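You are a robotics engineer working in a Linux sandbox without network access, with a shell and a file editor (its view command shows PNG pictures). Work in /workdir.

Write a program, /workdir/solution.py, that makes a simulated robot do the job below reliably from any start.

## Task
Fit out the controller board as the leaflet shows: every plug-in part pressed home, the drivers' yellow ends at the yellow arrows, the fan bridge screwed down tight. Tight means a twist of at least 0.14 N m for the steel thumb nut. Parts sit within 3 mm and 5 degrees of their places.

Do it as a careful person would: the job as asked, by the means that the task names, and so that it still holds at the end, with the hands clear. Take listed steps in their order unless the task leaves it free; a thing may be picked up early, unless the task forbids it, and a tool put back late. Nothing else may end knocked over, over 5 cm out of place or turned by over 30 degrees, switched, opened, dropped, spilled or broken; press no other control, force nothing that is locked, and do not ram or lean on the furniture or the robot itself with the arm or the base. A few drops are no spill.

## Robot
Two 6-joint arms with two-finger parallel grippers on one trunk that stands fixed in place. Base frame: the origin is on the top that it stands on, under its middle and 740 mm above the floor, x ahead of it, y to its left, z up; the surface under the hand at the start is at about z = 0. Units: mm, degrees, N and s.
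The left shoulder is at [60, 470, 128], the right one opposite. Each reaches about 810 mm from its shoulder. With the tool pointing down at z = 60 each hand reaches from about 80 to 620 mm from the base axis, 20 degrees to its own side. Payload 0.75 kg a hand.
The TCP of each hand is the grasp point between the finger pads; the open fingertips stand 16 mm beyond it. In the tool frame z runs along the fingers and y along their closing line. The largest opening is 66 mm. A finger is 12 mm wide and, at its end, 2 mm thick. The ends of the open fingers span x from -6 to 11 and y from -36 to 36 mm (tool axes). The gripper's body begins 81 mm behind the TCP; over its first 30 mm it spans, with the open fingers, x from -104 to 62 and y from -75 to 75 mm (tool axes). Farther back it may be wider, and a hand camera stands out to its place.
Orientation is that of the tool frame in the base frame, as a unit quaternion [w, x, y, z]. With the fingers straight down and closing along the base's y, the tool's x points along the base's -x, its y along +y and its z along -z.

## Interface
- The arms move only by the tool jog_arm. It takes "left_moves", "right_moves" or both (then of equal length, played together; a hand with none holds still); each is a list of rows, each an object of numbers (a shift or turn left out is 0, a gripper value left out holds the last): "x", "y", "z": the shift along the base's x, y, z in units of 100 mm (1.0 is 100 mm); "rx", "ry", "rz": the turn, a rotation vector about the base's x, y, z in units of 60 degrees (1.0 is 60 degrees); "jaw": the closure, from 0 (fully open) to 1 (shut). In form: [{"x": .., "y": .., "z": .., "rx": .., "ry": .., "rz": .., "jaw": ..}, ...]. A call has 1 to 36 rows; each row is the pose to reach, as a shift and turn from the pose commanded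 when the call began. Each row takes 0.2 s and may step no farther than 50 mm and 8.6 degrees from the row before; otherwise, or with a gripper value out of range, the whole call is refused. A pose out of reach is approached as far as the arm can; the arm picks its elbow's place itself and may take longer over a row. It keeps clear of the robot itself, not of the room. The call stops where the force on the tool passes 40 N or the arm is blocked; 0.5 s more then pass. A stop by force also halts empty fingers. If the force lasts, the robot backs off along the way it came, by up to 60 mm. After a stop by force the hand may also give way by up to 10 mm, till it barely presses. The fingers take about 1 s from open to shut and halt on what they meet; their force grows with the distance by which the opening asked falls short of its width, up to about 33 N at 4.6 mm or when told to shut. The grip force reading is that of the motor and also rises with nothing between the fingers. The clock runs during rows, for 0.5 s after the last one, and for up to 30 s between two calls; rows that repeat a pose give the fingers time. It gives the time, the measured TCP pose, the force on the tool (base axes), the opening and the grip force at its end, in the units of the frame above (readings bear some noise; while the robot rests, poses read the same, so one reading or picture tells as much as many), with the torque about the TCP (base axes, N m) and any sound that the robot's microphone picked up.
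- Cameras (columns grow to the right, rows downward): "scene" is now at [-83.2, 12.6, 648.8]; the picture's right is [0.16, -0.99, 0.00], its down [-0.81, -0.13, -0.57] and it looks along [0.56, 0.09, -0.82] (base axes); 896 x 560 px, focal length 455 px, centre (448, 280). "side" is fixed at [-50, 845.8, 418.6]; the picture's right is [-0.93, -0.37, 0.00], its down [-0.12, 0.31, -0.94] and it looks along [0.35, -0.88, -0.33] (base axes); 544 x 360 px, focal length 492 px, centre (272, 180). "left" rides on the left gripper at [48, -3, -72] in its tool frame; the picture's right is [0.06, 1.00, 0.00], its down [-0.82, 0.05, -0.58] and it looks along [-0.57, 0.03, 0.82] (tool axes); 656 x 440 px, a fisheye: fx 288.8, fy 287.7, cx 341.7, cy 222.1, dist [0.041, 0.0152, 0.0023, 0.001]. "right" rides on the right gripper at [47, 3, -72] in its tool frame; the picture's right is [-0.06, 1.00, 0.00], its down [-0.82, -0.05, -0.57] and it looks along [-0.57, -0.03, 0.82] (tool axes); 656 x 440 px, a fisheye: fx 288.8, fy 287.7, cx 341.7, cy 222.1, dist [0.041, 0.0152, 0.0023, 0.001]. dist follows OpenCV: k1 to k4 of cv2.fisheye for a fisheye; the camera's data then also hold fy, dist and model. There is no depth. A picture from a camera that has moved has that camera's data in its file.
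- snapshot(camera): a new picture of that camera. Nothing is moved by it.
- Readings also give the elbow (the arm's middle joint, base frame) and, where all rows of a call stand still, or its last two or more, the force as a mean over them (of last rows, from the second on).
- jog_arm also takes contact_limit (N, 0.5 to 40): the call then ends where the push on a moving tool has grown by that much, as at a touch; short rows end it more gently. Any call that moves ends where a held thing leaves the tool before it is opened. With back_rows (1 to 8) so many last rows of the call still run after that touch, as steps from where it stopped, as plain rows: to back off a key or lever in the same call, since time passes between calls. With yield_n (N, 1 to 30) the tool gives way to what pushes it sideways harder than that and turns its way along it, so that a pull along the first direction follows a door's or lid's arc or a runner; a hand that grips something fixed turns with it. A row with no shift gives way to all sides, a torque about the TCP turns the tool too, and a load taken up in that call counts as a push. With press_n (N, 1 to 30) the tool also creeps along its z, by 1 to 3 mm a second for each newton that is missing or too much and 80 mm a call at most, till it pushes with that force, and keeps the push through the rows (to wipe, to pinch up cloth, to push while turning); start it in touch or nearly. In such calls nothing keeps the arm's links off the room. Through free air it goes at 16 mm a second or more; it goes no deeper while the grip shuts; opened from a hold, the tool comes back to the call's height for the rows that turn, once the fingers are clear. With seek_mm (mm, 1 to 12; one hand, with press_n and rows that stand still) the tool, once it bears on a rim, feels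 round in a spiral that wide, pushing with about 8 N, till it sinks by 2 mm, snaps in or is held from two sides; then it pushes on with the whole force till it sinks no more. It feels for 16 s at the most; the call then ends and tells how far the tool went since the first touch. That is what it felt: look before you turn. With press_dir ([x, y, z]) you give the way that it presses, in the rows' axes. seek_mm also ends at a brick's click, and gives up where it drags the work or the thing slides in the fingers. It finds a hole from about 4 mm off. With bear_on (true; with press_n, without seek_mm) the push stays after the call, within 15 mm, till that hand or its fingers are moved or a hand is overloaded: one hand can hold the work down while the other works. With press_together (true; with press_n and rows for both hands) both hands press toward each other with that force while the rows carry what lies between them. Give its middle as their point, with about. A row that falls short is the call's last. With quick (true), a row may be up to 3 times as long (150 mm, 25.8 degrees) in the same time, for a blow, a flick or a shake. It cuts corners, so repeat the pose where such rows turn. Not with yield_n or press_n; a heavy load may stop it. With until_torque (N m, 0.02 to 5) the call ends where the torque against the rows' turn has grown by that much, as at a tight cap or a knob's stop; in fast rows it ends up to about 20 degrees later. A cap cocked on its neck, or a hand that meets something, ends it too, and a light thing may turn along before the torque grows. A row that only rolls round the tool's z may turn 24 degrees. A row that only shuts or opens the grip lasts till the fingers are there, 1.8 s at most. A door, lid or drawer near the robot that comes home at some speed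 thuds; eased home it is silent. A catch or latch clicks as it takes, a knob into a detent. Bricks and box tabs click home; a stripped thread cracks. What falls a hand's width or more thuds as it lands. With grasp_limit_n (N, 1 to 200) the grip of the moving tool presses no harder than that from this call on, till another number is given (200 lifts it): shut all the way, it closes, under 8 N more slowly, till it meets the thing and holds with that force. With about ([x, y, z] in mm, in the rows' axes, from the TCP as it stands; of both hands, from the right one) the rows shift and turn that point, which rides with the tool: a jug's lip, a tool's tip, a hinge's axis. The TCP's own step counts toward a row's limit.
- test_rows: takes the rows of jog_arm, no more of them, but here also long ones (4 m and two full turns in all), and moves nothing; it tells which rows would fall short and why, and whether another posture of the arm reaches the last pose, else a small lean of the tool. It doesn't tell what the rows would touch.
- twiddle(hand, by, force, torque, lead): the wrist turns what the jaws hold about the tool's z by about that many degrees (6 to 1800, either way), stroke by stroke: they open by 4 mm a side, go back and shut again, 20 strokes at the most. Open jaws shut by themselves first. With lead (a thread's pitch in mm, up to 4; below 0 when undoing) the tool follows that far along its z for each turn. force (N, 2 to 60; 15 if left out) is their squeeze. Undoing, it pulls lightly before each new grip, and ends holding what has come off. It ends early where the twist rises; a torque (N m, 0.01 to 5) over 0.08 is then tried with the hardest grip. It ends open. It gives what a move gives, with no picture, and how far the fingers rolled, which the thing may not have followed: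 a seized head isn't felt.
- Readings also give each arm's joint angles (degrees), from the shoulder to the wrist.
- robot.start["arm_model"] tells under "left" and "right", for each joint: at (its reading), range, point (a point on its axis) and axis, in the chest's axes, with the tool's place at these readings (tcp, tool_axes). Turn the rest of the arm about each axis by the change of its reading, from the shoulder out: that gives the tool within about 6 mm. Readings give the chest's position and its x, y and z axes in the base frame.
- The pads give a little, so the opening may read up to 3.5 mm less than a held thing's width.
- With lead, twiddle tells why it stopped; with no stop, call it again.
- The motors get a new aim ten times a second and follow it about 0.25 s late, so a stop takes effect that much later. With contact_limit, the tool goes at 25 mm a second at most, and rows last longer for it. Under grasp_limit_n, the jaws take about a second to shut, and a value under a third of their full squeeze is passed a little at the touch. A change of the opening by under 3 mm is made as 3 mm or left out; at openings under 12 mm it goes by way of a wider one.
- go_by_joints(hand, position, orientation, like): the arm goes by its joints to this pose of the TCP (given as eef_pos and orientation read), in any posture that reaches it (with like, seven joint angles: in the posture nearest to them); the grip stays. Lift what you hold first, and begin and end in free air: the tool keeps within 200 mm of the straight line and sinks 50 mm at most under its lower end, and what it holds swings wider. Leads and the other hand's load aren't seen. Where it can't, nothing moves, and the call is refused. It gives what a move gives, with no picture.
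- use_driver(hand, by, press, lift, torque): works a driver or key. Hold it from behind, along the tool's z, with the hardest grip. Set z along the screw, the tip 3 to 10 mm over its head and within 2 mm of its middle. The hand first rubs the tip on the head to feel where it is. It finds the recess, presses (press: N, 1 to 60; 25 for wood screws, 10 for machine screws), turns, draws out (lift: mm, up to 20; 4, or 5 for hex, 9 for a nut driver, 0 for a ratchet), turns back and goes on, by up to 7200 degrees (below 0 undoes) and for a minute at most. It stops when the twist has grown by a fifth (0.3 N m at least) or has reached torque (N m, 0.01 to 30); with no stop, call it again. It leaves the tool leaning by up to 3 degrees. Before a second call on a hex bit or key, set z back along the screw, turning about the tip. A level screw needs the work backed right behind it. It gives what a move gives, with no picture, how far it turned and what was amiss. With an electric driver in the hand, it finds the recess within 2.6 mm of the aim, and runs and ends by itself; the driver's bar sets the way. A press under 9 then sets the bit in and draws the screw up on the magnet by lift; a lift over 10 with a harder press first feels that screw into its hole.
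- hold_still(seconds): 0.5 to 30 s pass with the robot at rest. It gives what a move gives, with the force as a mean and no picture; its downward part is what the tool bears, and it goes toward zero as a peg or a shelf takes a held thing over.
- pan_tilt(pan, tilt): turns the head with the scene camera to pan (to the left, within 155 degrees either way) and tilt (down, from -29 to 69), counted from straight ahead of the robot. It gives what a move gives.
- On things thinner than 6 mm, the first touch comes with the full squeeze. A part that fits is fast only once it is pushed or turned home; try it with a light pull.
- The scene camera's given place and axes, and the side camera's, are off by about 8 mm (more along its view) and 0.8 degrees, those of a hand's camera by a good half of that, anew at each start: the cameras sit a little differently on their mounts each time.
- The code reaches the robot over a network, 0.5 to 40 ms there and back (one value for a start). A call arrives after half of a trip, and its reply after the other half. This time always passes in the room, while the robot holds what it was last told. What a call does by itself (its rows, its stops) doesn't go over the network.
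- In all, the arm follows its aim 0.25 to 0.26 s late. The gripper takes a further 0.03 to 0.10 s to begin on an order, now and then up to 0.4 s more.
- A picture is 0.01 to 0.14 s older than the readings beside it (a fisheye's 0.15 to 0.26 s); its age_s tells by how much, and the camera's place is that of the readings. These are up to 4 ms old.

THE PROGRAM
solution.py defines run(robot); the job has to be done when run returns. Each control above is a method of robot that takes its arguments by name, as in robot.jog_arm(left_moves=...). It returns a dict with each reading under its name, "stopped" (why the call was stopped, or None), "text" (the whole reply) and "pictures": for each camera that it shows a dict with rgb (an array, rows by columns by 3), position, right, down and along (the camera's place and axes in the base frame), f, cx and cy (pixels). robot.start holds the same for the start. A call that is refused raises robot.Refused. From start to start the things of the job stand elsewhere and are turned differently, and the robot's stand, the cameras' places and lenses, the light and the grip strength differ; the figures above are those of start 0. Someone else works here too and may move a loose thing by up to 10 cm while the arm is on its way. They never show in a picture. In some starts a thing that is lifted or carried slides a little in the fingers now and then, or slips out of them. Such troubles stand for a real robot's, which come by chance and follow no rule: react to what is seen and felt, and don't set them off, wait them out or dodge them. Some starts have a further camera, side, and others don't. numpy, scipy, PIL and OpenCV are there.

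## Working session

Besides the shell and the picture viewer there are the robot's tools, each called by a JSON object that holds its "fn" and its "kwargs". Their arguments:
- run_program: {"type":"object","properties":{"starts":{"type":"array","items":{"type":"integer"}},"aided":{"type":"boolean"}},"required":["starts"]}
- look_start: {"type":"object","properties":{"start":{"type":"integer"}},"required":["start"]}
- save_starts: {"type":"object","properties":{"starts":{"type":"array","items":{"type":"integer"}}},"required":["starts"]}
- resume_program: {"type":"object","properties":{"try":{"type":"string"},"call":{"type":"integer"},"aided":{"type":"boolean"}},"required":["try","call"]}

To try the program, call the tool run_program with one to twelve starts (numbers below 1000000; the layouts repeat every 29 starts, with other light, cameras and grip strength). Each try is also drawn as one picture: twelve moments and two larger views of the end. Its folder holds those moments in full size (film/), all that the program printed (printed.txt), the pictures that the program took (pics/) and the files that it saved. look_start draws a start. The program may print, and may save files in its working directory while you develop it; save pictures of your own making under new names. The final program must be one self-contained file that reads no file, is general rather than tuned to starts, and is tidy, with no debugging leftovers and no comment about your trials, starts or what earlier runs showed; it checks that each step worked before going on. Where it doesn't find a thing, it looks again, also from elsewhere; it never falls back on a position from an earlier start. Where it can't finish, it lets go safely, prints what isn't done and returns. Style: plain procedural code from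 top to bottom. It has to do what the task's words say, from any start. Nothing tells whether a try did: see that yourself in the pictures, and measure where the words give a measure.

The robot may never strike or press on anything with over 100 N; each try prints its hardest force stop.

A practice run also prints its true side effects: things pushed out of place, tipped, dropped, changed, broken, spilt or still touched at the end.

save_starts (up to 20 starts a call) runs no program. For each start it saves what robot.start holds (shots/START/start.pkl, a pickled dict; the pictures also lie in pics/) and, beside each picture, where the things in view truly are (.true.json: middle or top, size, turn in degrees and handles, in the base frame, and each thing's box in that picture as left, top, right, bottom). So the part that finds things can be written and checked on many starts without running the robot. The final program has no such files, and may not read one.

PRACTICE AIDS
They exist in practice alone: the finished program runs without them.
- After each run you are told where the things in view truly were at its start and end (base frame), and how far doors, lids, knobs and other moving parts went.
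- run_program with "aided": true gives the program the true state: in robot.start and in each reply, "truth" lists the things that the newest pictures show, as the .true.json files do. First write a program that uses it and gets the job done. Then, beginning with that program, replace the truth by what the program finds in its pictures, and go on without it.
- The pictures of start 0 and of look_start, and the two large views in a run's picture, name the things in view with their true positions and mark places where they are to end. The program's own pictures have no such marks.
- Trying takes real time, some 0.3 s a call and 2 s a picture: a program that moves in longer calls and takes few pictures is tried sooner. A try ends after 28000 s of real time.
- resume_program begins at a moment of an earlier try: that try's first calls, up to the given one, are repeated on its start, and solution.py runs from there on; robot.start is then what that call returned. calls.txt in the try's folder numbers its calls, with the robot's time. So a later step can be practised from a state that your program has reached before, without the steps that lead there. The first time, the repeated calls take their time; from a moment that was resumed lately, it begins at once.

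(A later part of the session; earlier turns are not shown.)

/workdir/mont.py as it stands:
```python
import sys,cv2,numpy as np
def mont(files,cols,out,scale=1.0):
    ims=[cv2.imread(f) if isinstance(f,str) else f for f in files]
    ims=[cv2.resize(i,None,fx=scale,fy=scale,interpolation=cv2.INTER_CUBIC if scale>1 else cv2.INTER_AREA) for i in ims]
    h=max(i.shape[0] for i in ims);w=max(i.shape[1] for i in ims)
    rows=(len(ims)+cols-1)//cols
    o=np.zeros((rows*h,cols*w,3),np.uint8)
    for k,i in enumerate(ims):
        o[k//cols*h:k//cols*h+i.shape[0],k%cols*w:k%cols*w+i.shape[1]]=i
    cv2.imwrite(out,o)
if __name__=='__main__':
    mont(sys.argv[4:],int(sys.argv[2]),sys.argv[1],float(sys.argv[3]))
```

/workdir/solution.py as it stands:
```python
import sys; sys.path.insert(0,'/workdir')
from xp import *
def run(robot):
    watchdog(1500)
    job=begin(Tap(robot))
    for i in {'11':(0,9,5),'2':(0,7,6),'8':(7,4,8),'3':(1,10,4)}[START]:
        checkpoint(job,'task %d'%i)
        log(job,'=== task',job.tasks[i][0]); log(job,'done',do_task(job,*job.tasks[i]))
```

{"fn": "run_program", "kwargs": {"starts": [11,2,8,3], "aided": true}}

```text
start 11: the program ran to its end; ended at 528 s after 356 calls; force stops 1, the hardest at 45 N; side effects: ctl fuse red is still touched; picture: runs/019_start11/film.png
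truly, at the start (base frame, mm): fan bridge middle [423.0, 192.0, 23.0], turned -92.0 degrees; stepper driver middle [86.0, 278.0, 12.0], turned 112.0 degrees; stepper driver middle [228.0, 304.0, 14.0], turned -140.0 degrees; stepper driver middle [340.0, 374.0, 18.0], turned -90.0 degrees; stepper driver middle [340.0, 322.0, 18.0], turned -90.0 degrees; red fuse middle [235.0, 40.0, 3.0], turned 12.0 degrees; blue fuse middle [187.0, 89.0, 3.0], turned -61.0 degrees; grey relay middle [92.0, 181.0, 8.0], turned -4.0 degrees; memory stick middle [194.0, -69.0, 28.0], turned -96.0 degrees; green terminal plug middle [318.0, 46.0, 6.0], turned 13.0 degrees; orange terminal plug middle [238.0, -74.0, 18.0], turned -96.0 degrees; black terminal plug middle [385.0, 65.0, 5.0], turned -100.0 degrees; steel thumb nut middle [362.0, 129.0, 7.0], turned 178.0 degrees; steel thumb nut middle [102.0, 303.0, 7.0], turned -123.0 degrees; black thumb nut middle [280.0, 630.0, 94.0], turned -90.0 degrees; red scrap tray middle [295.0, 472.0, 12.0], turned -90.0 degrees
truly, at the end (base frame, mm): fan bridge middle [423.0, 192.0, 23.0], turned -92.0 degrees; stepper driver middle [86.0, 278.0, 12.0], turned 112.0 degrees; stepper driver middle [228.0, 304.0, 14.0], turned -140.0 degrees; stepper driver middle [340.0, 374.0, 18.0], turned -90.0 degrees; stepper driver middle [321.0, 218.0, 28.0], turned -90.0 degrees; red fuse middle [140.0, 53.0, 23.0], turned 0.0 degrees; blue fuse middle [187.0, 89.0, 3.0], turned -61.0 degrees; grey relay middle [92.0, 181.0, 8.0], turned -4.0 degrees; memory stick middle [194.0, -69.0, 28.0], turned -96.0 degrees; green terminal plug middle [318.0, 46.0, 6.0], turned 13.0 degrees; orange terminal plug middle [241.0, 170.0, 25.0], turned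 90.0 degrees; black terminal plug middle [385.0, 65.0, 5.0], turned -100.0 degrees; steel thumb nut middle [362.0, 129.0, 7.0], turned 178.0 degrees; steel thumb nut middle [102.0, 303.0, 7.0], turned -123.0 degrees; plug holder middle [219.0, -46.0, 8.0], turned -96.0 degrees; driver holder middle [290.0, 348.0, 6.0], turned -90.0 degrees

start 2: the program ran to its end; ended at 792 s after 533 calls; force stops 1, the hardest at 73 N; side effects: none; picture: runs/019_start2/film.png
truly, at the start (base frame, mm): fan bridge middle [421.0, 161.0, 23.0], turned -90.0 degrees; stepper driver middle [240.0, 371.0, 18.0], turned -91.0 degrees; stepper driver middle [239.0, 319.0, 18.0], turned -91.0 degrees; stepper driver middle [290.0, 370.0, 18.0], turned -91.0 degrees; stepper driver middle [333.0, 351.0, 10.0], turned -1.0 degrees; red fuse middle [120.0, 204.0, 3.0], turned 81.0 degrees; blue fuse middle [362.0, 110.0, 3.0], turned 84.0 degrees; grey relay middle [445.0, 7.0, 8.0], turned 161.0 degrees; memory stick middle [208.0, -58.0, 28.0], turned -77.0 degrees; green terminal plug middle [337.0, 19.0, 6.0], turned -109.0 degrees; orange terminal plug middle [183.0, -29.0, 12.0], turned 147.0 degrees; black terminal plug middle [333.0, 59.0, 5.0], turned 140.0 degrees; steel thumb nut middle [361.0, 253.0, 7.0], turned 51.0 degrees; steel thumb nut middle [403.0, 301.0, 7.0], turned 65.0 degrees; driver holder middle [240.0, 345.0, 6.0], turned -91.0 degrees; black thumb nut middle [280.0, 630.0, 94.0], turned -90.0 degrees
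truly, at the end (base frame, mm): fan bridge middle [460.0, 40.0, 11.0], turned -103.0 degrees; stepper driver middle [321.0, 218.0, 28.0], turned -90.0 degrees; stepper driver middle [239.0, 319.0, 18.0], turned -91.0 degrees; stepper driver middle [290.0, 370.0, 18.0], turned -91.0 degrees; stepper driver middle [333.0, 351.0, 10.0], turned -1.0 degrees; red fuse middle [120.0, 204.0, 3.0], turned 81.0 degrees; blue fuse middle [362.0, 110.0, 3.0], turned 84.0 degrees; grey relay middle [484.0, -24.0, 8.0], turned 176.0 degrees; memory stick middle [208.0, -58.0, 28.0], turned -77.0 degrees; green terminal plug middle [332.0, 10.0, 6.0], turned -143.0 degrees; orange terminal plug middle [183.0, -29.0, 12.0], turned 147.0 degrees; black terminal plug middle [348.0, 53.0, 5.0], turned 135.0 degrees; steel thumb nut middle [361.0, 253.0, 7.0], turned 51.0 degrees; steel thumb nut middle [403.0, 301.0, 7.0], turned 65.0 degrees; bridge rest middle [417.0, 160.0, 6.0], turned -94.0 degrees; controller leaflet middle [597.0, 83.0, 133.0], turned -92.0 degrees

start 8: the program ran to its end; ended at 1232 s after 847 calls; force stops 0; side effects: none; picture: runs/019_start8/film.png
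truly, at the start (base frame, mm): fan bridge middle [404.0, 206.0, 22.0], turned 90.0 degrees; stepper driver middle [288.0, 364.0, 18.0], turned -99.0 degrees; stepper driver middle [218.0, 283.0, 8.0], turned 91.0 degrees; stepper driver middle [338.0, 356.0, 18.0], turned -99.0 degrees; stepper driver middle [373.0, 323.0, 12.0], turned -14.0 degrees; red fuse middle [115.0, -49.0, 3.0], turned -112.0 degrees; blue fuse middle [126.0, 114.0, 3.0], turned -155.0 degrees; grey relay middle [117.0, 186.0, 8.0], turned 112.0 degrees; memory stick middle [268.0, -34.0, 28.0], turned -90.0 degrees; green terminal plug middle [215.0, -3.0, 12.0], turned 125.0 degrees; orange terminal plug middle [284.0, -86.0, 6.0], turned 145.0 degrees; black terminal plug middle [359.0, 39.0, 11.0], turned 115.0 degrees; steel thumb nut middle [134.0, 296.0, 7.0], turned 168.0 degrees; steel thumb nut middle [192.0, 171.0, 8.0], turned 110.0 degrees; driver holder middle [284.0, 339.0, 6.0], turned -99.0 degrees; yellow towel middle [247.0, -194.0, 19.0], its own corners [[304.0, -247.0, 1.0], [344.0, -173.0, 1.0], [125.0, -161.0, 1.0], [178.0, -324.0, 1.0]], 27% lying open
truly, at the end (base frame, mm): fan bridge middle [404.0, 206.0, 22.0], turned 90.0 degrees; stepper driver middle [288.0, 364.0, 18.0], turned -99.0 degrees; stepper driver middle [218.0, 283.0, 8.0], turned 91.0 degrees; stepper driver middle [338.0, 356.0, 18.0], turned -99.0 degrees; stepper driver middle [373.0, 323.0, 12.0], turned -14.0 degrees; red fuse middle [115.0, -49.0, 3.0], turned -112.0 degrees; blue fuse middle [148.0, 26.0, 3.0], turned 180.0 degrees; grey relay middle [117.0, 186.0, 8.0], turned 112.0 degrees; memory stick middle [268.0, -34.0, 28.0], turned -90.0 degrees; green terminal plug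 middle [160.0, -25.0, 6.0], turned -30.0 degrees; orange terminal plug middle [284.0, -86.0, 6.0], turned 145.0 degrees; black terminal plug middle [359.0, 39.0, 11.0], turned 115.0 degrees; steel thumb nut middle [134.0, 296.0, 7.0], turned 168.0 degrees; steel thumb nut middle [192.0, 171.0, 8.0], turned 110.0 degrees; plug holder middle [290.0, -8.0, 8.0], turned -90.0 degrees; yellow towel middle [247.0, -194.0, 19.0], its own corners [[304.0, -247.0, 1.0], [344.0, -173.0, 1.0], [125.0, -161.0, 1.0], [178.0, -324.0, 1.0]], 27% lying open

start 3: the program ran to its end; ended at 517 s after 325 calls; force stops 7, the hardest at 62 N; side effects: none; picture: runs/019_start3/film.png
truly, at the start (base frame, mm): fan bridge middle [443.0, 157.0, 23.0], turned -82.0 degrees; stepper driver middle [290.0, 374.0, 18.0], turned -90.0 degrees; stepper driver middle [299.0, 289.0, 10.0], turned -99.0 degrees; stepper driver middle [340.0, 374.0, 18.0], turned -90.0 degrees; stepper driver middle [486.0, 304.0, 12.0], turned -42.0 degrees; red fuse middle [366.0, 197.0, 3.0], turned 78.0 degrees; blue fuse middle [243.0, -64.0, 5.0], turned 21.0 degrees; grey relay middle [167.0, 233.0, 8.0], turned -173.0 degrees; memory stick middle [169.0, -55.0, 28.0], turned -74.0 degrees; green terminal plug middle [97.0, -21.0, 12.0], turned 92.0 degrees; orange terminal plug middle [217.0, -17.0, 12.0], turned -175.0 degrees; black terminal plug middle [246.0, 36.0, 11.0], turned -77.0 degrees; steel thumb nut middle [369.0, 240.0, 7.0], turned 40.0 degrees; steel thumb nut middle [89.0, 272.0, 7.0], turned 99.0 degrees; driver holder middle [290.0, 348.0, 6.0], turned -90.0 degrees; red scrap tray middle [295.0, 472.0, 12.0], turned -90.0 degrees
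truly, at the end (base frame, mm): fan bridge middle [443.0, 157.0, 23.0], turned -82.0 degrees; stepper driver middle [290.0, 374.0, 18.0], turned -90.0 degrees; stepper driver middle [299.0, 289.0, 10.0], turned -99.0 degrees; stepper driver middle [321.0, 186.0, 28.0], turned -90.0 degrees; stepper driver middle [486.0, 304.0, 12.0], turned -42.0 degrees; red fuse middle [366.0, 197.0, 3.0], turned 78.0 degrees; blue fuse middle [243.0, -64.0, 5.0], turned 21.0 degrees; grey relay middle [167.0, 233.0, 8.0], turned -173.0 degrees; memory stick middle [169.0, -55.0, 28.0], turned -74.0 degrees; green terminal plug middle [97.0, -21.0, 12.0], turned 92.0 degrees; orange terminal plug middle [217.0, -17.0, 12.0], turned -175.0 degrees; black terminal plug middle [293.0, 165.0, 17.0], turned -46.0 degrees; steel thumb nut middle [369.0, 240.0, 7.0], turned 40.0 degrees; steel thumb nut middle [89.0, 272.0, 7.0], turned 99.0 degrees; driver holder middle [290.0, 348.0, 6.0], turned -90.0 degrees; bridge rest middle [443.0, 157.0, 6.0], turned -82.0 degrees
```

```bash
cd /workdir; ls; ls runs | tail -8; wc -l src/*.py xp.py dev.py solution.py; cat runs/019_start11/log.txt | head -120
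```

```text
__pycache__
crop.py
data
dev.py
mont.py
pics
runs
shots
solution.py
src
start0
t1.py
t10.py
t11.py
t12.py
t13.py
t14.py
t15.py
t16.py
t17.py
t18.py
t19.py
t2.py
t20.py
t21.py
t22.py
t23.py
t24.py
t25.py
t26.py
t3.py
t4.py
t5.py
t6.py
t7.py
t8.py
t9.py
t_fing.py
truth.pkl
v
xlib.py
xp.py
018_start6
018_start7
018_start8
018_start9
019_start11
019_start2
019_start3
019_start8
   235 src/a_geometry.py
   161 src/b_models.py
   144 src/c_arm.py
    77 src/d_grid.py
    84 src/e_edges.py
   239 src/f_search.py
   113 src/g_look.py
   119 src/h_move.py
   149 src/i_room.py
    89 src/j_travel.py
   211 src/k_find.py
    51 src/k_survey.py
   155 src/l_plan.py
   194 src/m_act.py
    65 src/n_fit.py
    74 src/o_run.py
    64 xp.py
    93 dev.py
     8 solution.py
  2325 total
56/62/40 stock [('red fuse', np.float64(0.53), 'ok'), ('green plug', np.float64(0.52), 'ok'), ('driver', np.float64(0.51), 'ok'), ('driver', np.float64(0.43), 'ok'), ('driver', np.float64(0.41), 'ok'), ('driver', np.float64(0.35), 'ok'), ('orange plug', np.float64(0.32), 'ok'), ('relay', np.float64(0.18), 'true [92.0, 181.0, 8.0] yaw -4.0 tilt 90, off [-1.6  0.2  0. ] tilt 91'), ('blue fuse', np.float64(0.47), 'ok'), ('black plug', np.float64(0.34), 'ok'), ('nut', np.float64(0.14), 'true [362.0, 129.0, 7.0] yaw 178.0 tilt 0, off [-0.8 -0.5  3.1] tilt 35'), ('nut', np.float64(0.12), 'true [102.0, 303.0, 7.0] yaw -123.0 tilt 0, off [-1.3  0.1  4.5] tilt 130'), ('memory stick', np.float64(0.07), 'ok')] 
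CHECKPOINT 62 task 0
56/62/40 === task driver 
95/71/42 inspect driver trust 0.43 met 0.59 ok #1
95/71/45 plan left  worth 2.50 hold 1.00 margin 3.0 slant 0 width 12.7 
104/74/45 reach left 11 met 0.62 [-0.2  0.   0.1  0.4  0.8  0.1] fix [-0.1 -0.  -0.2  0.  -0.1  0.1] #2
108/78/45 reach left 0 met 0.56 [-0.1  0.   0.4  0.3  1.1  0.4] fix [ 0.7 -0.  -0.1  0.1  0.2 -0. ] #3
114/81/45 at grip [-1.48  0.42  0.62] gap 21.9 F [0.1, -1.3, 0.1] 
115/82/45 shut 11.6 of 12.7 
116/84/46 held left met 0.58 gap 11.6 moved [ 2.5 -0.  -1.7  0.3 -0.8 -0. ] fix [-0.3 -0.3 -0.6  0.1 -0.  -0. ] #4
120/88/47 held left met 0.57 gap 11.6 moved [ 2.6 -0.  -1.2  0.4 -0.4  0. ] fix [-0.3  0.2  0.   0.  -0.1  0. ] #5
122/89/47 lined 9.1 [-0.03 -0.28  0.84] 0.1 deg 
122/90/47 held left met 0.55 gap 11.6 moved [ 2.8  0.1 -1.4 -0.1  0.3  0. ] fix [-0.6  0.3  0.1  0.  -0.1  0. ] #6
124/91/47 lined 8.1 [ 0.26 -0.01 -0.13] 0.1 deg 
CHECKPOINT 91 lined driver
125/92/47 stop left stopped in row 3 (left hand): the force on the tool changed by as much as was asked; the commanded pose now lies on the row's line, as far along as the tool got [-1.2, 1.6, 3.6] 
126/93/47 down [ 0.36 -0.01  7.77] F [-2.3, 1.4, -0.6]  
143/94/47 stop left None [6.8, 2.3, 12.5] 
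144/95/47 seek [ 1.08 -0.06  4.57] None  
147/96/47 push 10 [1.1  0.12 3.7 ] F [-1.4, 0.0, 19.6] gap 11.6  
149/97/47 push 20 [ 1.5  -0.07  1.87] F [1.5, -3.4, 17.1] gap 11.6  
152/98/47 push 30 [ 1.58 -0.15  1.41] F [6.4, -8.4, 26.7] gap 11.6  
153/99/47 relaxed [ 1.59 -0.14  1.81] F [-1.9, 1.4, 6.1] 
153/100/47 held left met 0.51 gap 11.6 moved [ 3.1  0.  -1.5  0.2  1.5 -0.2] fix [-0.1  0.1 -0.1  0.  -0.1  0. ] #7
153/100/47 seen [0.6  0.04 2.01] 
157/104/47 left true [321.0, 218.0, 28.0] yaw -90.0 tilt 3, off [-0.4 -0.3 -0.4] tilt 0 
157/104/47 done True 
CHECKPOINT 104 task 9
157/104/47 === task orange plug 
168/113/48 inspect orange plug trust 0.26 met 0.52 ok #8
168/113/50 plan left  worth 2.51 hold 1.00 margin 3.0 slant 1 width 11.8 
181/118/51 reach left 11 met 0.65 [-0.2 -0.1  0.4 -0.1 -0.2  0.3] fix [ 0.1  0.4  0.2  0.2 -0.   0.1] #9
187/122/51 reach left 0 met 0.62 [-0.4 -0.1  0.1 -0.6  0.2  0.4] fix [-0.1  0.3  0.4  0.   0.1  0. ] #10
190/123/51 stop left stopped in row 8 (left hand): the force on the tool changed by as much as was asked; the commanded pose now lies on the row's line, as far along as the tool got [0.6, -0.5, -0.2] 
190/124/51 at grip [ 1.49 -0.02 -5.66] gap 21.3 F [2.2, -4.7, -0.1] 
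208/137/53 inspect orange plug trust 0.30 met 0.57 ok #11
208/137/54 plan left  worth 2.56 hold 1.00 margin 3.0 slant 2 width 11.8 
219/142/55 reach left 11 met 0.71 [-0.1 -0.1  0.5 -0.   0.3 -0.1] fix [ 0.2  0.  -0.4  0.1  0.1  0.1] #12
224/146/55 reach left 0 met 0.61 [-0.4 -0.1  0.5 -0.7  0.6 -0.1] fix [-0.1  0.1  0.4  0.   0.1  0. ] #13
227/147/56 at grip [-0.28  0.03 -0.15] gap 21.1 F [-2.2, 5.8, -2.2] 
228/148/56 shut 10.8 of 11.8 
229/150/56 held left met 0.67 gap 10.8 moved [ 0.7  0.1 -0.4  0.2  0.1 -0.3] fix [-0.3 -0.5  0.4 -0.   0.1  0. ] #14
234/153/56 held left met 0.50 gap 10.8 moved [ 0.9 -0.  -0.2 -0.2 -2.9  1. ] fix [-0.5 -0.3  0.  -0.1  0.1  0.1] #15
239/156/56 lined 11.1 [0.07 0.94 0.26] 0.2 deg 
239/157/57 held left met 0.52 gap 10.8 moved [ 0.9  0.2  0.4 -0.7 -0.5  1. ] fix [ 0.   0.  -0.2  0.  -0.  -0. ] #16
244/161/57 lined 10.1 [ 0.41 -0.46 -0.71] 0.2 deg 
CHECKPOINT 161 lined orange plug
246/162/57 stop left stopped in row 5 (left hand): the force on the tool changed by as much as was asked; the commanded pose now lies on the row's line, as far along as the tool got [0.7, 2.2, -1.3] 
247/163/57 down [ 1.45 -0.3   7.82] F [-0.4, 2.0, -0.5]  
262/164/57 stop left stopped in row 10 (left hand): it sank and bears again, or is held from two sides; the commanded pose is now the measured one [0.1, -0.5, 0.4] 
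263/165/57 seek [1.24 0.23 1.96] stopped in row 10 (left hand): it sank and bears again, or is held from two sides; the commanded pose is now the measured one  
265/166/57 push 10 [1.23 0.23 1.46] F [0.8, -0.8, 12.3] gap 10.8  
268/167/57 push 20 [ 1.28  0.38 -0.41] F [1.7, -6.1, 18.2] gap 10.8  
271/168/57 push 30 [ 1.11  0.48 -0.73] F [0.8, -6.5, 29.2] gap 10.8  
272/169/57 relaxed [ 1.12  0.58 -0.43] F [-0.6, 3.3, -4.7] 
272/170/57 held left met 0.53 gap 10.8 moved [ 0.6  0.1  0.3 -0.8 -2.7  1.1] fix [-0.4  0.1  0.   0.   0.  -0. ] #17
272/170/57 seen [ 0.28 -0.16  0.17] 
276/174/57 left true [241.0, 170.0, 25.0] yaw 90.0 tilt 1, off [-0.3 -0.2 -0.1] tilt 0 
276/174/57 done True 
CHECKPOINT 174 task 5
276/174/57 === task red fuse 
289/186/59 inspect red fuse trust 0.46 met 0.71 ok #18
289/186/62 plan left aside worth 1.07 hold 0.77 margin 3.0 slant 2 width 19.0 
300/192/63 reach left 11 met 0.81 [-0.  -0.1 -0.1  0.2 -0.2 -0.3] fix [-0.2  0.2  0.2  0.   0.   0. ] #19
305/196/63 reach left 0 met 0.86 [-0.   0.1  0.1 -0.2  0.  -0.6] fix [-0.2  0.3  0.2  0.2  0.1  0. ] #20
307/197/63 stop left stopped in row 7 (left hand): the force on the tool changed by as much as was asked; the commanded pose now lies on the row's line, as far along as the tool got [0.1, -0.6, 3.0] 
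308/198/63 at grip [-0.34  0.55  0.44] gap 27.8 F [0.1, -0.3, 2.6] 
309/199/63 shut 17.8 of 19.0 
311/201/64 held left met 0.74 gap 17.8 moved [ 0.4  0.1  0.9 -0.  -0.8  0.1] fix [ 0.2 -0.3 -0.2 -0.1 -0.   0. ] #21
317/205/64 lay down [134.65  54.34   2.3 ] up [-1.  0.  0.] slant 1 [-0.2  -0.25  0.15] 
338/222/66 inspect red fuse trust 0.60 met 0.85 ok #22
338/222/68 plan right  worth 1.86 hold 0.75 margin 3.0 slant 1 width 19.0 
347/227/69 reach right 11 met 0.78 [-0.   0.1 -0.3 -0.2 -0.2  0.3] fix [-0.   0.1  0.4  0.1 -0.  -0. ] #23
352/231/69 reach right 0 met 0.73 [-0.   0.2 -0.6 -0.1  0.   0.1] fix [ 0.5 -0.1 -0.2  0.1 -0.2 -0.1] #24
357/234/69 at grip [ 0.41 -0.34 -0.13] gap 28.1 F [-1.0, -5.4, -0.7] 
358/235/69 shut 17.8 of 19.0 
360/237/70 held right met 0.70 gap 17.8 moved [-0.  -0.   0.4  0.5  0.6  0.2] fix [ 0.3 -0.4 -2.4  0.1 -0.1 -0. ] #25
REFUSED go_by_joints it found no way there; nothing moved
360/239/71 held right met 0.70 gap 17.8 moved [-0.  -0.   0.5  0.3  0.6  0.1] fix [ 0.2  0.2  0.2  0.1 -0.1 -0. ] #26
360/239/73 no way to hover right 
360/239/73 no way to hover right 
360/239/75 no way to hover right 
360/239/77 no way to hover right 
373/243/77 stop right stopped in row 7 (right hand): the force on the tool changed by as much as was asked; the commanded pose now lies on the row's line, as far along as the tool got [1.8, 3.7, 2.7] 
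374/244/77 lay down [136.   54.7   2.3] up [1. 0. 0.] slant 1 [-0.14  1.83 -0.76] 
396/262/80 inspect red fuse trust 0.62 met 0.87 ok #27
396/262/81 plan right  worth 1.86 hold 0.75 margin 3.0 slant 1 width 19.0 
404/267/82 reach right 11 met 0.77 [ 0.   0.1 -0.5 -0.2  0.1  0. ] fix [ 0.7 -0.3  0.   0.   0.1  0. ] #28
409/271/83 reach right 0 met 0.72 [ 0.1  0.2 -0.4 -0.3 -0.2 -0.1] fix [ 0.2  0.4  1.1  0.  -0.  -0. ] #29
414/274/83 at grip [-0.63 -0.07 -2.26] gap 27.8 F [-0.8, -7.3, 0.0] 
415/275/83 shut 17.8 of 19.0 
417/277/83 held right met 0.66 gap 17.8 moved [-1.2 -0.  -0.3  0.   0.6  0. ] fix [ 0.1 -0.5 -0.3 -0.  -0.1 -0. ] #30
417/278/84 held right met 0.68 gap 17.8 moved [-1.3 -0.  -0.1  0.2  0.6  0.3] fix [ 0.3 -0.2  0.1 -0.  -0.  -0. ] #31
417/278/86 no way to hover right 
417/278/86 no way to hover right 
417/278/87 no way to hover right 
417/278/89 no way to hover right 
428/282/89 stop right stopped in row 3 (right hand): the force on the tool changed by as much as was asked; the commanded pose now lies on the row's line, as far along as the tool got [1.0, 4.1, 3.4] 
428/283/89 lay down [136.   54.7   2.3] up [1. 0. 0.] slant 1 [ 0.18  0.2  -0.62] 
451/301/92 inspect red fuse trust 0.63 met 0.88 ok #32
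451/301/94 plan right  worth 1.86 hold 0.75 margin 3.0 slant 1 width 19.0 
460/306/95 reach right 11 met 0.73 [ 0.   0.2 -0.3 -0.8 -0.1  0.1] fix [ 0.3 -0.2  0.2 -0.  -0.  -0. ] #33
463/309/95 reach right 0 met 0.76 [ 0.1  0.1 -0.3 -0.3 -0.2 -0.1] fix [ 0.2 -0.3  0.4 -0.1  0.  -0. ] #34
468/312/95 at grip [-0.04  1.72 -0.42] gap 27.8 F [0.3, -2.6, -0.8] 
469/313/95 shut 17.8 of 19.0 
471/315/95 held right met 0.68 gap 17.8 moved [-0.7  0.   0.3  0.2  0.   0.1] fix [ 0.3  0.1  0.1 -0.  -0.1 -0. ] #35
REFUSED go_by_joints it found no way there; nothing moved
REFUSED go_by_joints it found no way there; nothing moved
REFUSED go_by_joints it found no way there; nothing moved
REFUSED go_by_joints it found no way there; nothing moved
471/320/97 held right met 0.68 gap 17.8 moved [-0.7  0.   0.4  0.3  0.6  0.2] fix [ 0.3 -0.   0.2 -0.   0.  -0. ] #36
471/320/99 no way to hover right 
471/320/99 no way to hover right 
471/320/101 no way to hover right 
471/320/102 no way to hover right 
484/324/102 stop right stopped in row 6 (right hand): the force on the tool changed by as much as was asked; the commanded pose now lies on the row's line, as far along as the tool got [-0.1, 2.9, 0.7] 
485/325/102 lay down [136.   54.7   2.3] up [1. 0. 0.] slant 1 [-0.83 -0.15  0.51] 
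506/341/106 inspect red fuse trust 0.62 met 0.87 ok #37
506/341/108 plan right  worth 1.86 hold 0.75 margin 3.0 slant 1 width 19.0 
515/346/109 reach right 11 met 0.73 [-0.   0.2 -0.6 -0.3  0.1 -0. ] fix [ 0.2  0.2  1.2 -0.   0.   0. ] #38
```

```bash
cd /workdir; cat solution.py xp.py dev.py
```

```text
import sys; sys.path.insert(0,'/workdir')
from xp import *
def run(robot):
    watchdog(1500)
    job=begin(Tap(robot))
    for i in {'11':(0,9,5),'2':(0,7,6),'8':(7,4,8),'3':(1,10,4)}[START]:
        checkpoint(job,'task %d'%i)
        log(job,'=== task',job.tasks[i][0]); log(job,'done',do_task(job,*job.tasks[i]))
"experiment helpers"
import dev
from dev import *
START=os.getcwd().split('start')[-1]
class Tap:
    "counts calls; keeps truth and sounds"
    def __init__(s,robot,n=0): s.r=robot; s.start=robot.start; s.Refused=robot.Refused; s.truth={}; s.n=n; s.sounds=[]; s.note(robot.start)
    def note(s,r):
        for name in {o['name'] for o in r.get('truth') or []}: 
            new=[o for o in r['truth'] if o['name']==name]
            s.truth[name]=new+[o for o in s.truth.get(name,[]) if all(norm(np.subtract(o['centre'],q['centre']))>12 for q in new)] if name in('stepper driver','steel thumb nut') else new
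    def __getattr__(s,k):
        def f(**a):
            s.n+=1
            try: r=getattr(s.r,k)(**a)
            except s.Refused as e: open('log.txt','a').write('REFUSED %s %s\n'%(k,str(e)[:200])); raise
            s.note(r); s.last=r
            s.sounds+=[l for l in txt(r) if 'click' in l or 'thud' in l or 'crack' in l or 'sound' in l or 'hear' in l]
            return r
        return f
def txt(r): return [l for l in r['text'].split('\n') if not (':' in l and l.split(':')[0] in r and 'sound' not in l) and 'allow a turn' not in l]
def sounds(job): s=job.robot.sounds; job.robot.sounds=[]; return s or ''
def deg(s): return np.round(s*[1,1,1,57.3,57.3,57.3],1)
COUNT=[0]
def log(job,*a,shots=None):
    tag=''
    if shots:
        views,t,known=shots; COUNT[0]+=1; tag='#%d'%COUNT[0]; os.makedirs('shots',exist_ok=True); ims=[]
        for v in views:
            c=centre_of(t); half=int(np.clip(1.25*t.shape.radius*290/norm(c-v.pose[:3,3]),25,300)); ims.append(cv2.resize(overlay(v,[t],known,c,half,max(1,200//half),1.15),(240,240),interpolation=cv2.INTER_AREA))
            cv2.putText(ims[-1],tag+' '+str(a[0]),(2,14),0,0.45,(0,255,255))
        cv2.imwrite('shots/%03d.jpg'%COUNT[0],np.hstack(ims))
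        pickle.dump(([slim(v) for v in views],(t.kind,t.pose),[(k.kind,k.pose) for k in known if k.kind!='finger']),open('shots/%03d.pkl'%COUNT[0],'wb'))
    open('log.txt','a').write('%.0f/%d/%.0f '%(job.reply['t'],job.robot.n,time.process_time())+' '.join(map(str,a))+' '+tag+'\n')
def check(job,t,fresh=False):
    if not job.robot.truth: return centre_of(t).round().tolist()
    if fresh: job.robot.snapshot(camera='left')
    off=np.r_[job.grid%50-25,0]; c=centre_of(t)-off
    T=[o for n,l in job.robot.truth.items() if KIND.get(n)==t.kind for o in l]
    if not T: return 'no truth'
    o=min(T,key=lambda o:norm(c-o['centre']))
    return 'true %s yaw %s tilt %s, off %s tilt %.0f'%(o['centre'],o.get('yaw'),o.get('tilt'),(c-o['centre']).round(1),np.degrees(np.arccos(np.clip(t.pose[2,2],-1,1)))) if fresh or norm(c-o['centre'])>1.6 else 'ok'
def checkpoint(job,name,**more):
    os.makedirs('ck',exist_ok=True); r=job.robot; job.robot=None; g=vars(job).pop('guesses',None)
    pickle.dump((job,more),open('ck/%d.pkl'%r.n,'wb')); job.robot=r; open('log.txt','a').write('CHECKPOINT %d %s\n'%(r.n,name))
def restore(robot,run,n):
    job,more=pickle.load(open(f'/workdir/runs/{run}/ck/{n}.pkl','rb')); job.robot=Tap(robot,n); return job,Record(**more)
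def show(name,ims,cols=3,scale=1.0): mont(ims,cols,'/workdir/v/'+name+'.png',scale)
def slim(v):
    p=dict(v.picture); p['rgb']=cv2.imencode('.jpg',p['rgb'],[cv2.IMWRITE_JPEG_QUALITY,97,cv2.IMWRITE_JPEG_SAMPLING_FACTOR,cv2.IMWRITE_JPEG_SAMPLING_FACTOR_444])[1]
    return Record(**{**{k:x for k,x in vars(v).items() if k not in('image','smooth','sharp','valid','fingers','opening')},'picture':p})
def fat(v):
    p=dict(v.picture)
    if p['rgb'].ndim<3: p['rgb']=cv2.imdecode(p['rgb'],1)
    w=make_view(p,v.pose); vars(w).update(vars(v)); w.fingers=fingers_at(v.tool,v.gap); return w
def load_job(st):
    D=pickle.load(open(f'/workdir/data/survey_{st}.pkl','rb')); off=np.r_[(D['grid'])%50-25,0]
    V=[fat(v) for v in D['left']+D['right']]
    F=[make_thing(k,p) for k,p in pickle.load(open(f'/workdir/data/fix_{st}.pkl','rb'))]
    job=Record(board=F[0],things=F[1:],arms=D['arms'],grid=D['grid']); job.surroundings=surroundings(job,job.board.pose)
    T=[(KIND[o['name']],np.array(o['centre'])+off,o) for o in D['truth'] if o['name'] in KIND]
    return job,V,T,D
KIND['fan bridge']='bridge'
for _k in ('log','check','deg','sounds','checkpoint'): setattr(dev,_k,globals()[_k])
import os,sys,glob,pickle,time
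os.environ['OPENBLAS_NUM_THREADS']='1'
for _f in sorted(glob.glob('/workdir/src/*.py')): exec(compile(open(_f).read(),_f,'exec'))
from mont import mont
np.set_printoptions(precision=2,suppress=True,linewidth=200)
def bgr(a): return np.ascontiguousarray(np.clip(a,0,255).astype(np.uint8)[...,::-1])
def ortho(v,x0,x1,y0,y1,z,s,T=np.eye(4),img=None):
    A,B=np.meshgrid(x0+(np.arange(int((x1-x0)*s))+.5)/s,y1-(np.arange(int((y1-y0)*s))+.5)/s)
    uv=pixels_of(v,carry(T,np.stack([A,B,np.full_like(A,z)],-1))).astype(np.float32)
    return cv2.remap(v.image if img is None else img,uv,None,cv2.INTER_CUBIC)
def old_views(name):
    L=pickle.load(open(f'/workdir/data/{name}.pkl','rb')); V=[]
    for kind,h,r,cmd in L:
        if kind=='snap':
            p=r['pictures'][h]; R=r['readings']
            T=pose(Rotation.from_matrix(np.array([p['right'],p['down'],p['along']]).T).as_matrix(),p['position'])
            v=Record(image=p['rgb'].astype(np.float32),lens=Record(focal=np.array([p['f'],p.get('fy',p['f'])]),centre=np.array([p['cx'],p['cy']]),dist=p.get('dist')),pose=T.copy(),read=T,hand=h,aim=p.get('aim'),truth=r.get('truth'),cmd=cmd[h] if h in cmd else None)
            if h in('left','right'):
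                w,x,y,z=R[h+'_orientation']; v.tool=pose(Rotation.from_quat([x,y,z,w]).as_matrix(),R[h+'_eef_pos']); v.q=np.array(R[h+'_joint angles'])[[0,1,3,4,5,6]]; v.gap=R[h+'_finger_gap']
            V.append(v)
    return L[0][2],V
def prep(v,fingers=()):
    v.image=v.image.astype(np.float32); m=mat_mask(v.image)>0; v.image=v.image*(PAINT_COLOURS[0]/np.median(v.image[m],0)).astype(np.float32); v.smooth=blur(v.image,0.6); v.sharp=blur(v.image,0.5)
    h,w=v.image.shape[:2]; yy,xx=np.mgrid[:h,:w]
    val=(np.hypot(xx-v.lens.centre[0],yy-v.lens.centre[1])<322)&(xx>3)&(yy>3)&(xx<w-4)&(yy<h-4)
    v.fingers=list(fingers); v.grain=0.35
    if not fingers:
        f=cv2.morphologyEx((blur(v.image,1).max(2)<75).astype(np.uint8),cv2.MORPH_OPEN,np.ones((9,9)))
        n,lab=cv2.connectedComponents(f); keep=np.unique(lab[380:]); f=np.isin(lab,keep[keep>0]).astype(np.uint8); f[:135]=0
        val&=cv2.dilate(f,np.ones((15,15)))==0
    v.valid=val.astype(np.float32); return v
def overlay(v,things,others=(),centre=None,half=60,scale=4,gain=1.3,draw=True):
    if centre is None: c=np.array([328,220]); box=(0,0,656,440)
    else:
        c=pixels_of(v,np.array(centre,float)); box=(int(c[0]-half),int(c[1]-half),2*half,2*half)
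    M=np.array([[scale,0,-scale*box[0]+(scale-1)/2],[0,scale,-scale*box[1]+(scale-1)/2]],float)
    im=bgr(cv2.warpAffine(v.image*gain,M,(int(box[2]*scale),int(box[3]*scale)),flags=cv2.INTER_CUBIC))
    for t in things if draw else []:
        e=visible_edges(v,t,[o for o in [*things,*others] if o is not t]); E=t.shape.edges
        d=E.tangents[e.index]*E.lengths[e.index,None]*0.3
        A=pixels_of(v,carry(t.pose,e.points-d))@M[:,:2].T+M[:,2]; B=pixels_of(v,carry(t.pose,e.points+d))@M[:,:2].T+M[:,2]
        for a,b in zip(A,B): cv2.line(im,tuple((a*16).astype(int)),tuple((b*16).astype(int)),(255,0,255),1,cv2.LINE_AA,4)
    return im
def fit_dims(build,P,insts,spacing=3,sched=(4,3,2,2,1.5,1.5,1.2),fixed=(),cam=True,sig=2.0,pose_sig=None,quiet=False):
    "insts: Records with pose, views, others; fits dims P, poses, and (cam) each view's pose against its grid information"
    names=[k for k in P if k not in fixed]; P=dict(P); P0=dict(P)
    for reach in sched:
        sh=make_shape(build(Record(**P)),spacing); D=[]
        for k in names:
            Q=dict(P);Q[k]+=0.05; pl=planes_of([s for s in build(Record(**Q)) if s.role!='hull']).planes.astype(float)
            E=sh.edges; a=pl[E.solids[:,None],E.faces]; b=sh.seen.planes[E.solids[:,None],E.faces].astype(float)
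            g=lambda p:p[...,3]-np.einsum('nfk,nk->nf',p[...,:3],E.points)
            A=np.concatenate([b[...,:3],E.tangents[:,None]],1)
            D.append(np.linalg.solve(A,np.c_[(g(a)-g(b))/0.05,np.zeros(len(A))][...,None])[...,0])
        D=np.array(D).reshape(len(names),len(sh.edges.points),3); n=len(names); N=n+6*len(insts)
        H=np.zeros((N,N)); g=np.zeros(N); st=[]; back=[]
        H[:n,:n]+=np.eye(n)/sig**2; g[:n]+=np.array([P0[k]-P[k] for k in names])/sig**2
        for i,t in enumerate(insts):
            t.shape=sh; sl=slice(n+6*i,n+6*i+6)
            if not hasattr(t,'pose0'): t.pose0=t.pose.copy()
            ps=np.array(getattr(t,'sig',pose_sig if pose_sig is not None else [10,10,10,.3,.3,.3]),float)
            H[sl,sl]+=np.diag(1/ps**2); g[sl]+=step_between(t.pose,t.pose0)/ps**2
            for v in t.views:
                e=visible_edges(v,t,t.others)
                if len(e.index)<5: continue
                m,w,J=edge_terms(v,t.pose,e,reach); w=w*tapered(m,reach*1.1)/0.5**2
                A=np.zeros((len(m),N)); A[:,sl]=J; A[:,:n]=np.einsum('pnk,nk->np',D[:,e.index]@t.pose[:3,:3].T,J[:,:3])
                H+=A.T@(A*w[:,None]); g+=A.T@(w*m); st.append(np.c_[m,w])
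                if cam:
                    if not hasattr(v,'pose0'): v.pose0=v.pose.copy()
                    C=-np.c_[J[:,:3],J[:,3:]+np.cross(t.pose[:3,3]-v.pose[:3,3],J[:,:3])]
                    Hc=C.T@(C*w[:,None])+v.H; gc=C.T@(w*m)+v.H@step_between(v.pose,v.pose0); B=A.T@(C*w[:,None])
                    H-=B@np.linalg.solve(Hc,B.T); g-=B@np.linalg.solve(Hc,gc); back.append((v,Hc,gc,B))
        x=np.linalg.solve(H,g)
        for k,d in zip(names,x): P[k]+=d
        for i,t in enumerate(insts): t.pose=nudged(t.pose,x[n+6*i:n+6*i+6])
        for v,Hc,gc,B in back: v.pose=nudged(v.pose,np.linalg.solve(Hc,gc-B.T@x))
    st=np.concatenate(st); sd=np.sqrt(np.diag(inverse(H)))
    if not quiet:
        print('n',len(st),'rms %.2f'%np.sqrt(np.average(st[:,0]**2,weights=st[:,1])),'within.7: %.2f'%np.mean((np.abs(st[:,0])<.7)&(st[:,1]>0.1)))
        print(', '.join('%s=%.2f'%(k,P[k])+('(%.1f)'%s if s>0.08 else '') for k,s in zip(names,sd)))
    sh=make_shape(build(Record(**P)),spacing)
    for t in insts: t.shape=sh
    return P

KIND={'stepper driver':'driver','grey relay':'relay','steel thumb nut':'nut','green terminal plug':'green plug','orange terminal plug':'orange plug','black terminal plug':'black plug','red fuse':'red fuse','blue fuse':'blue fuse','memory stick':'memory stick'}
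import signal,json
def watchdog(seconds):
    def stop(*a): raise SystemExit('watchdog')
    signal.signal(signal.SIGALRM,stop); signal.alarm(seconds)
watchdog(900)
def load_pic(f):
    p=json.load(open(f[:-3]+'json')); p['rgb']=cv2.imread(f)[...,::-1].copy(); return p
```

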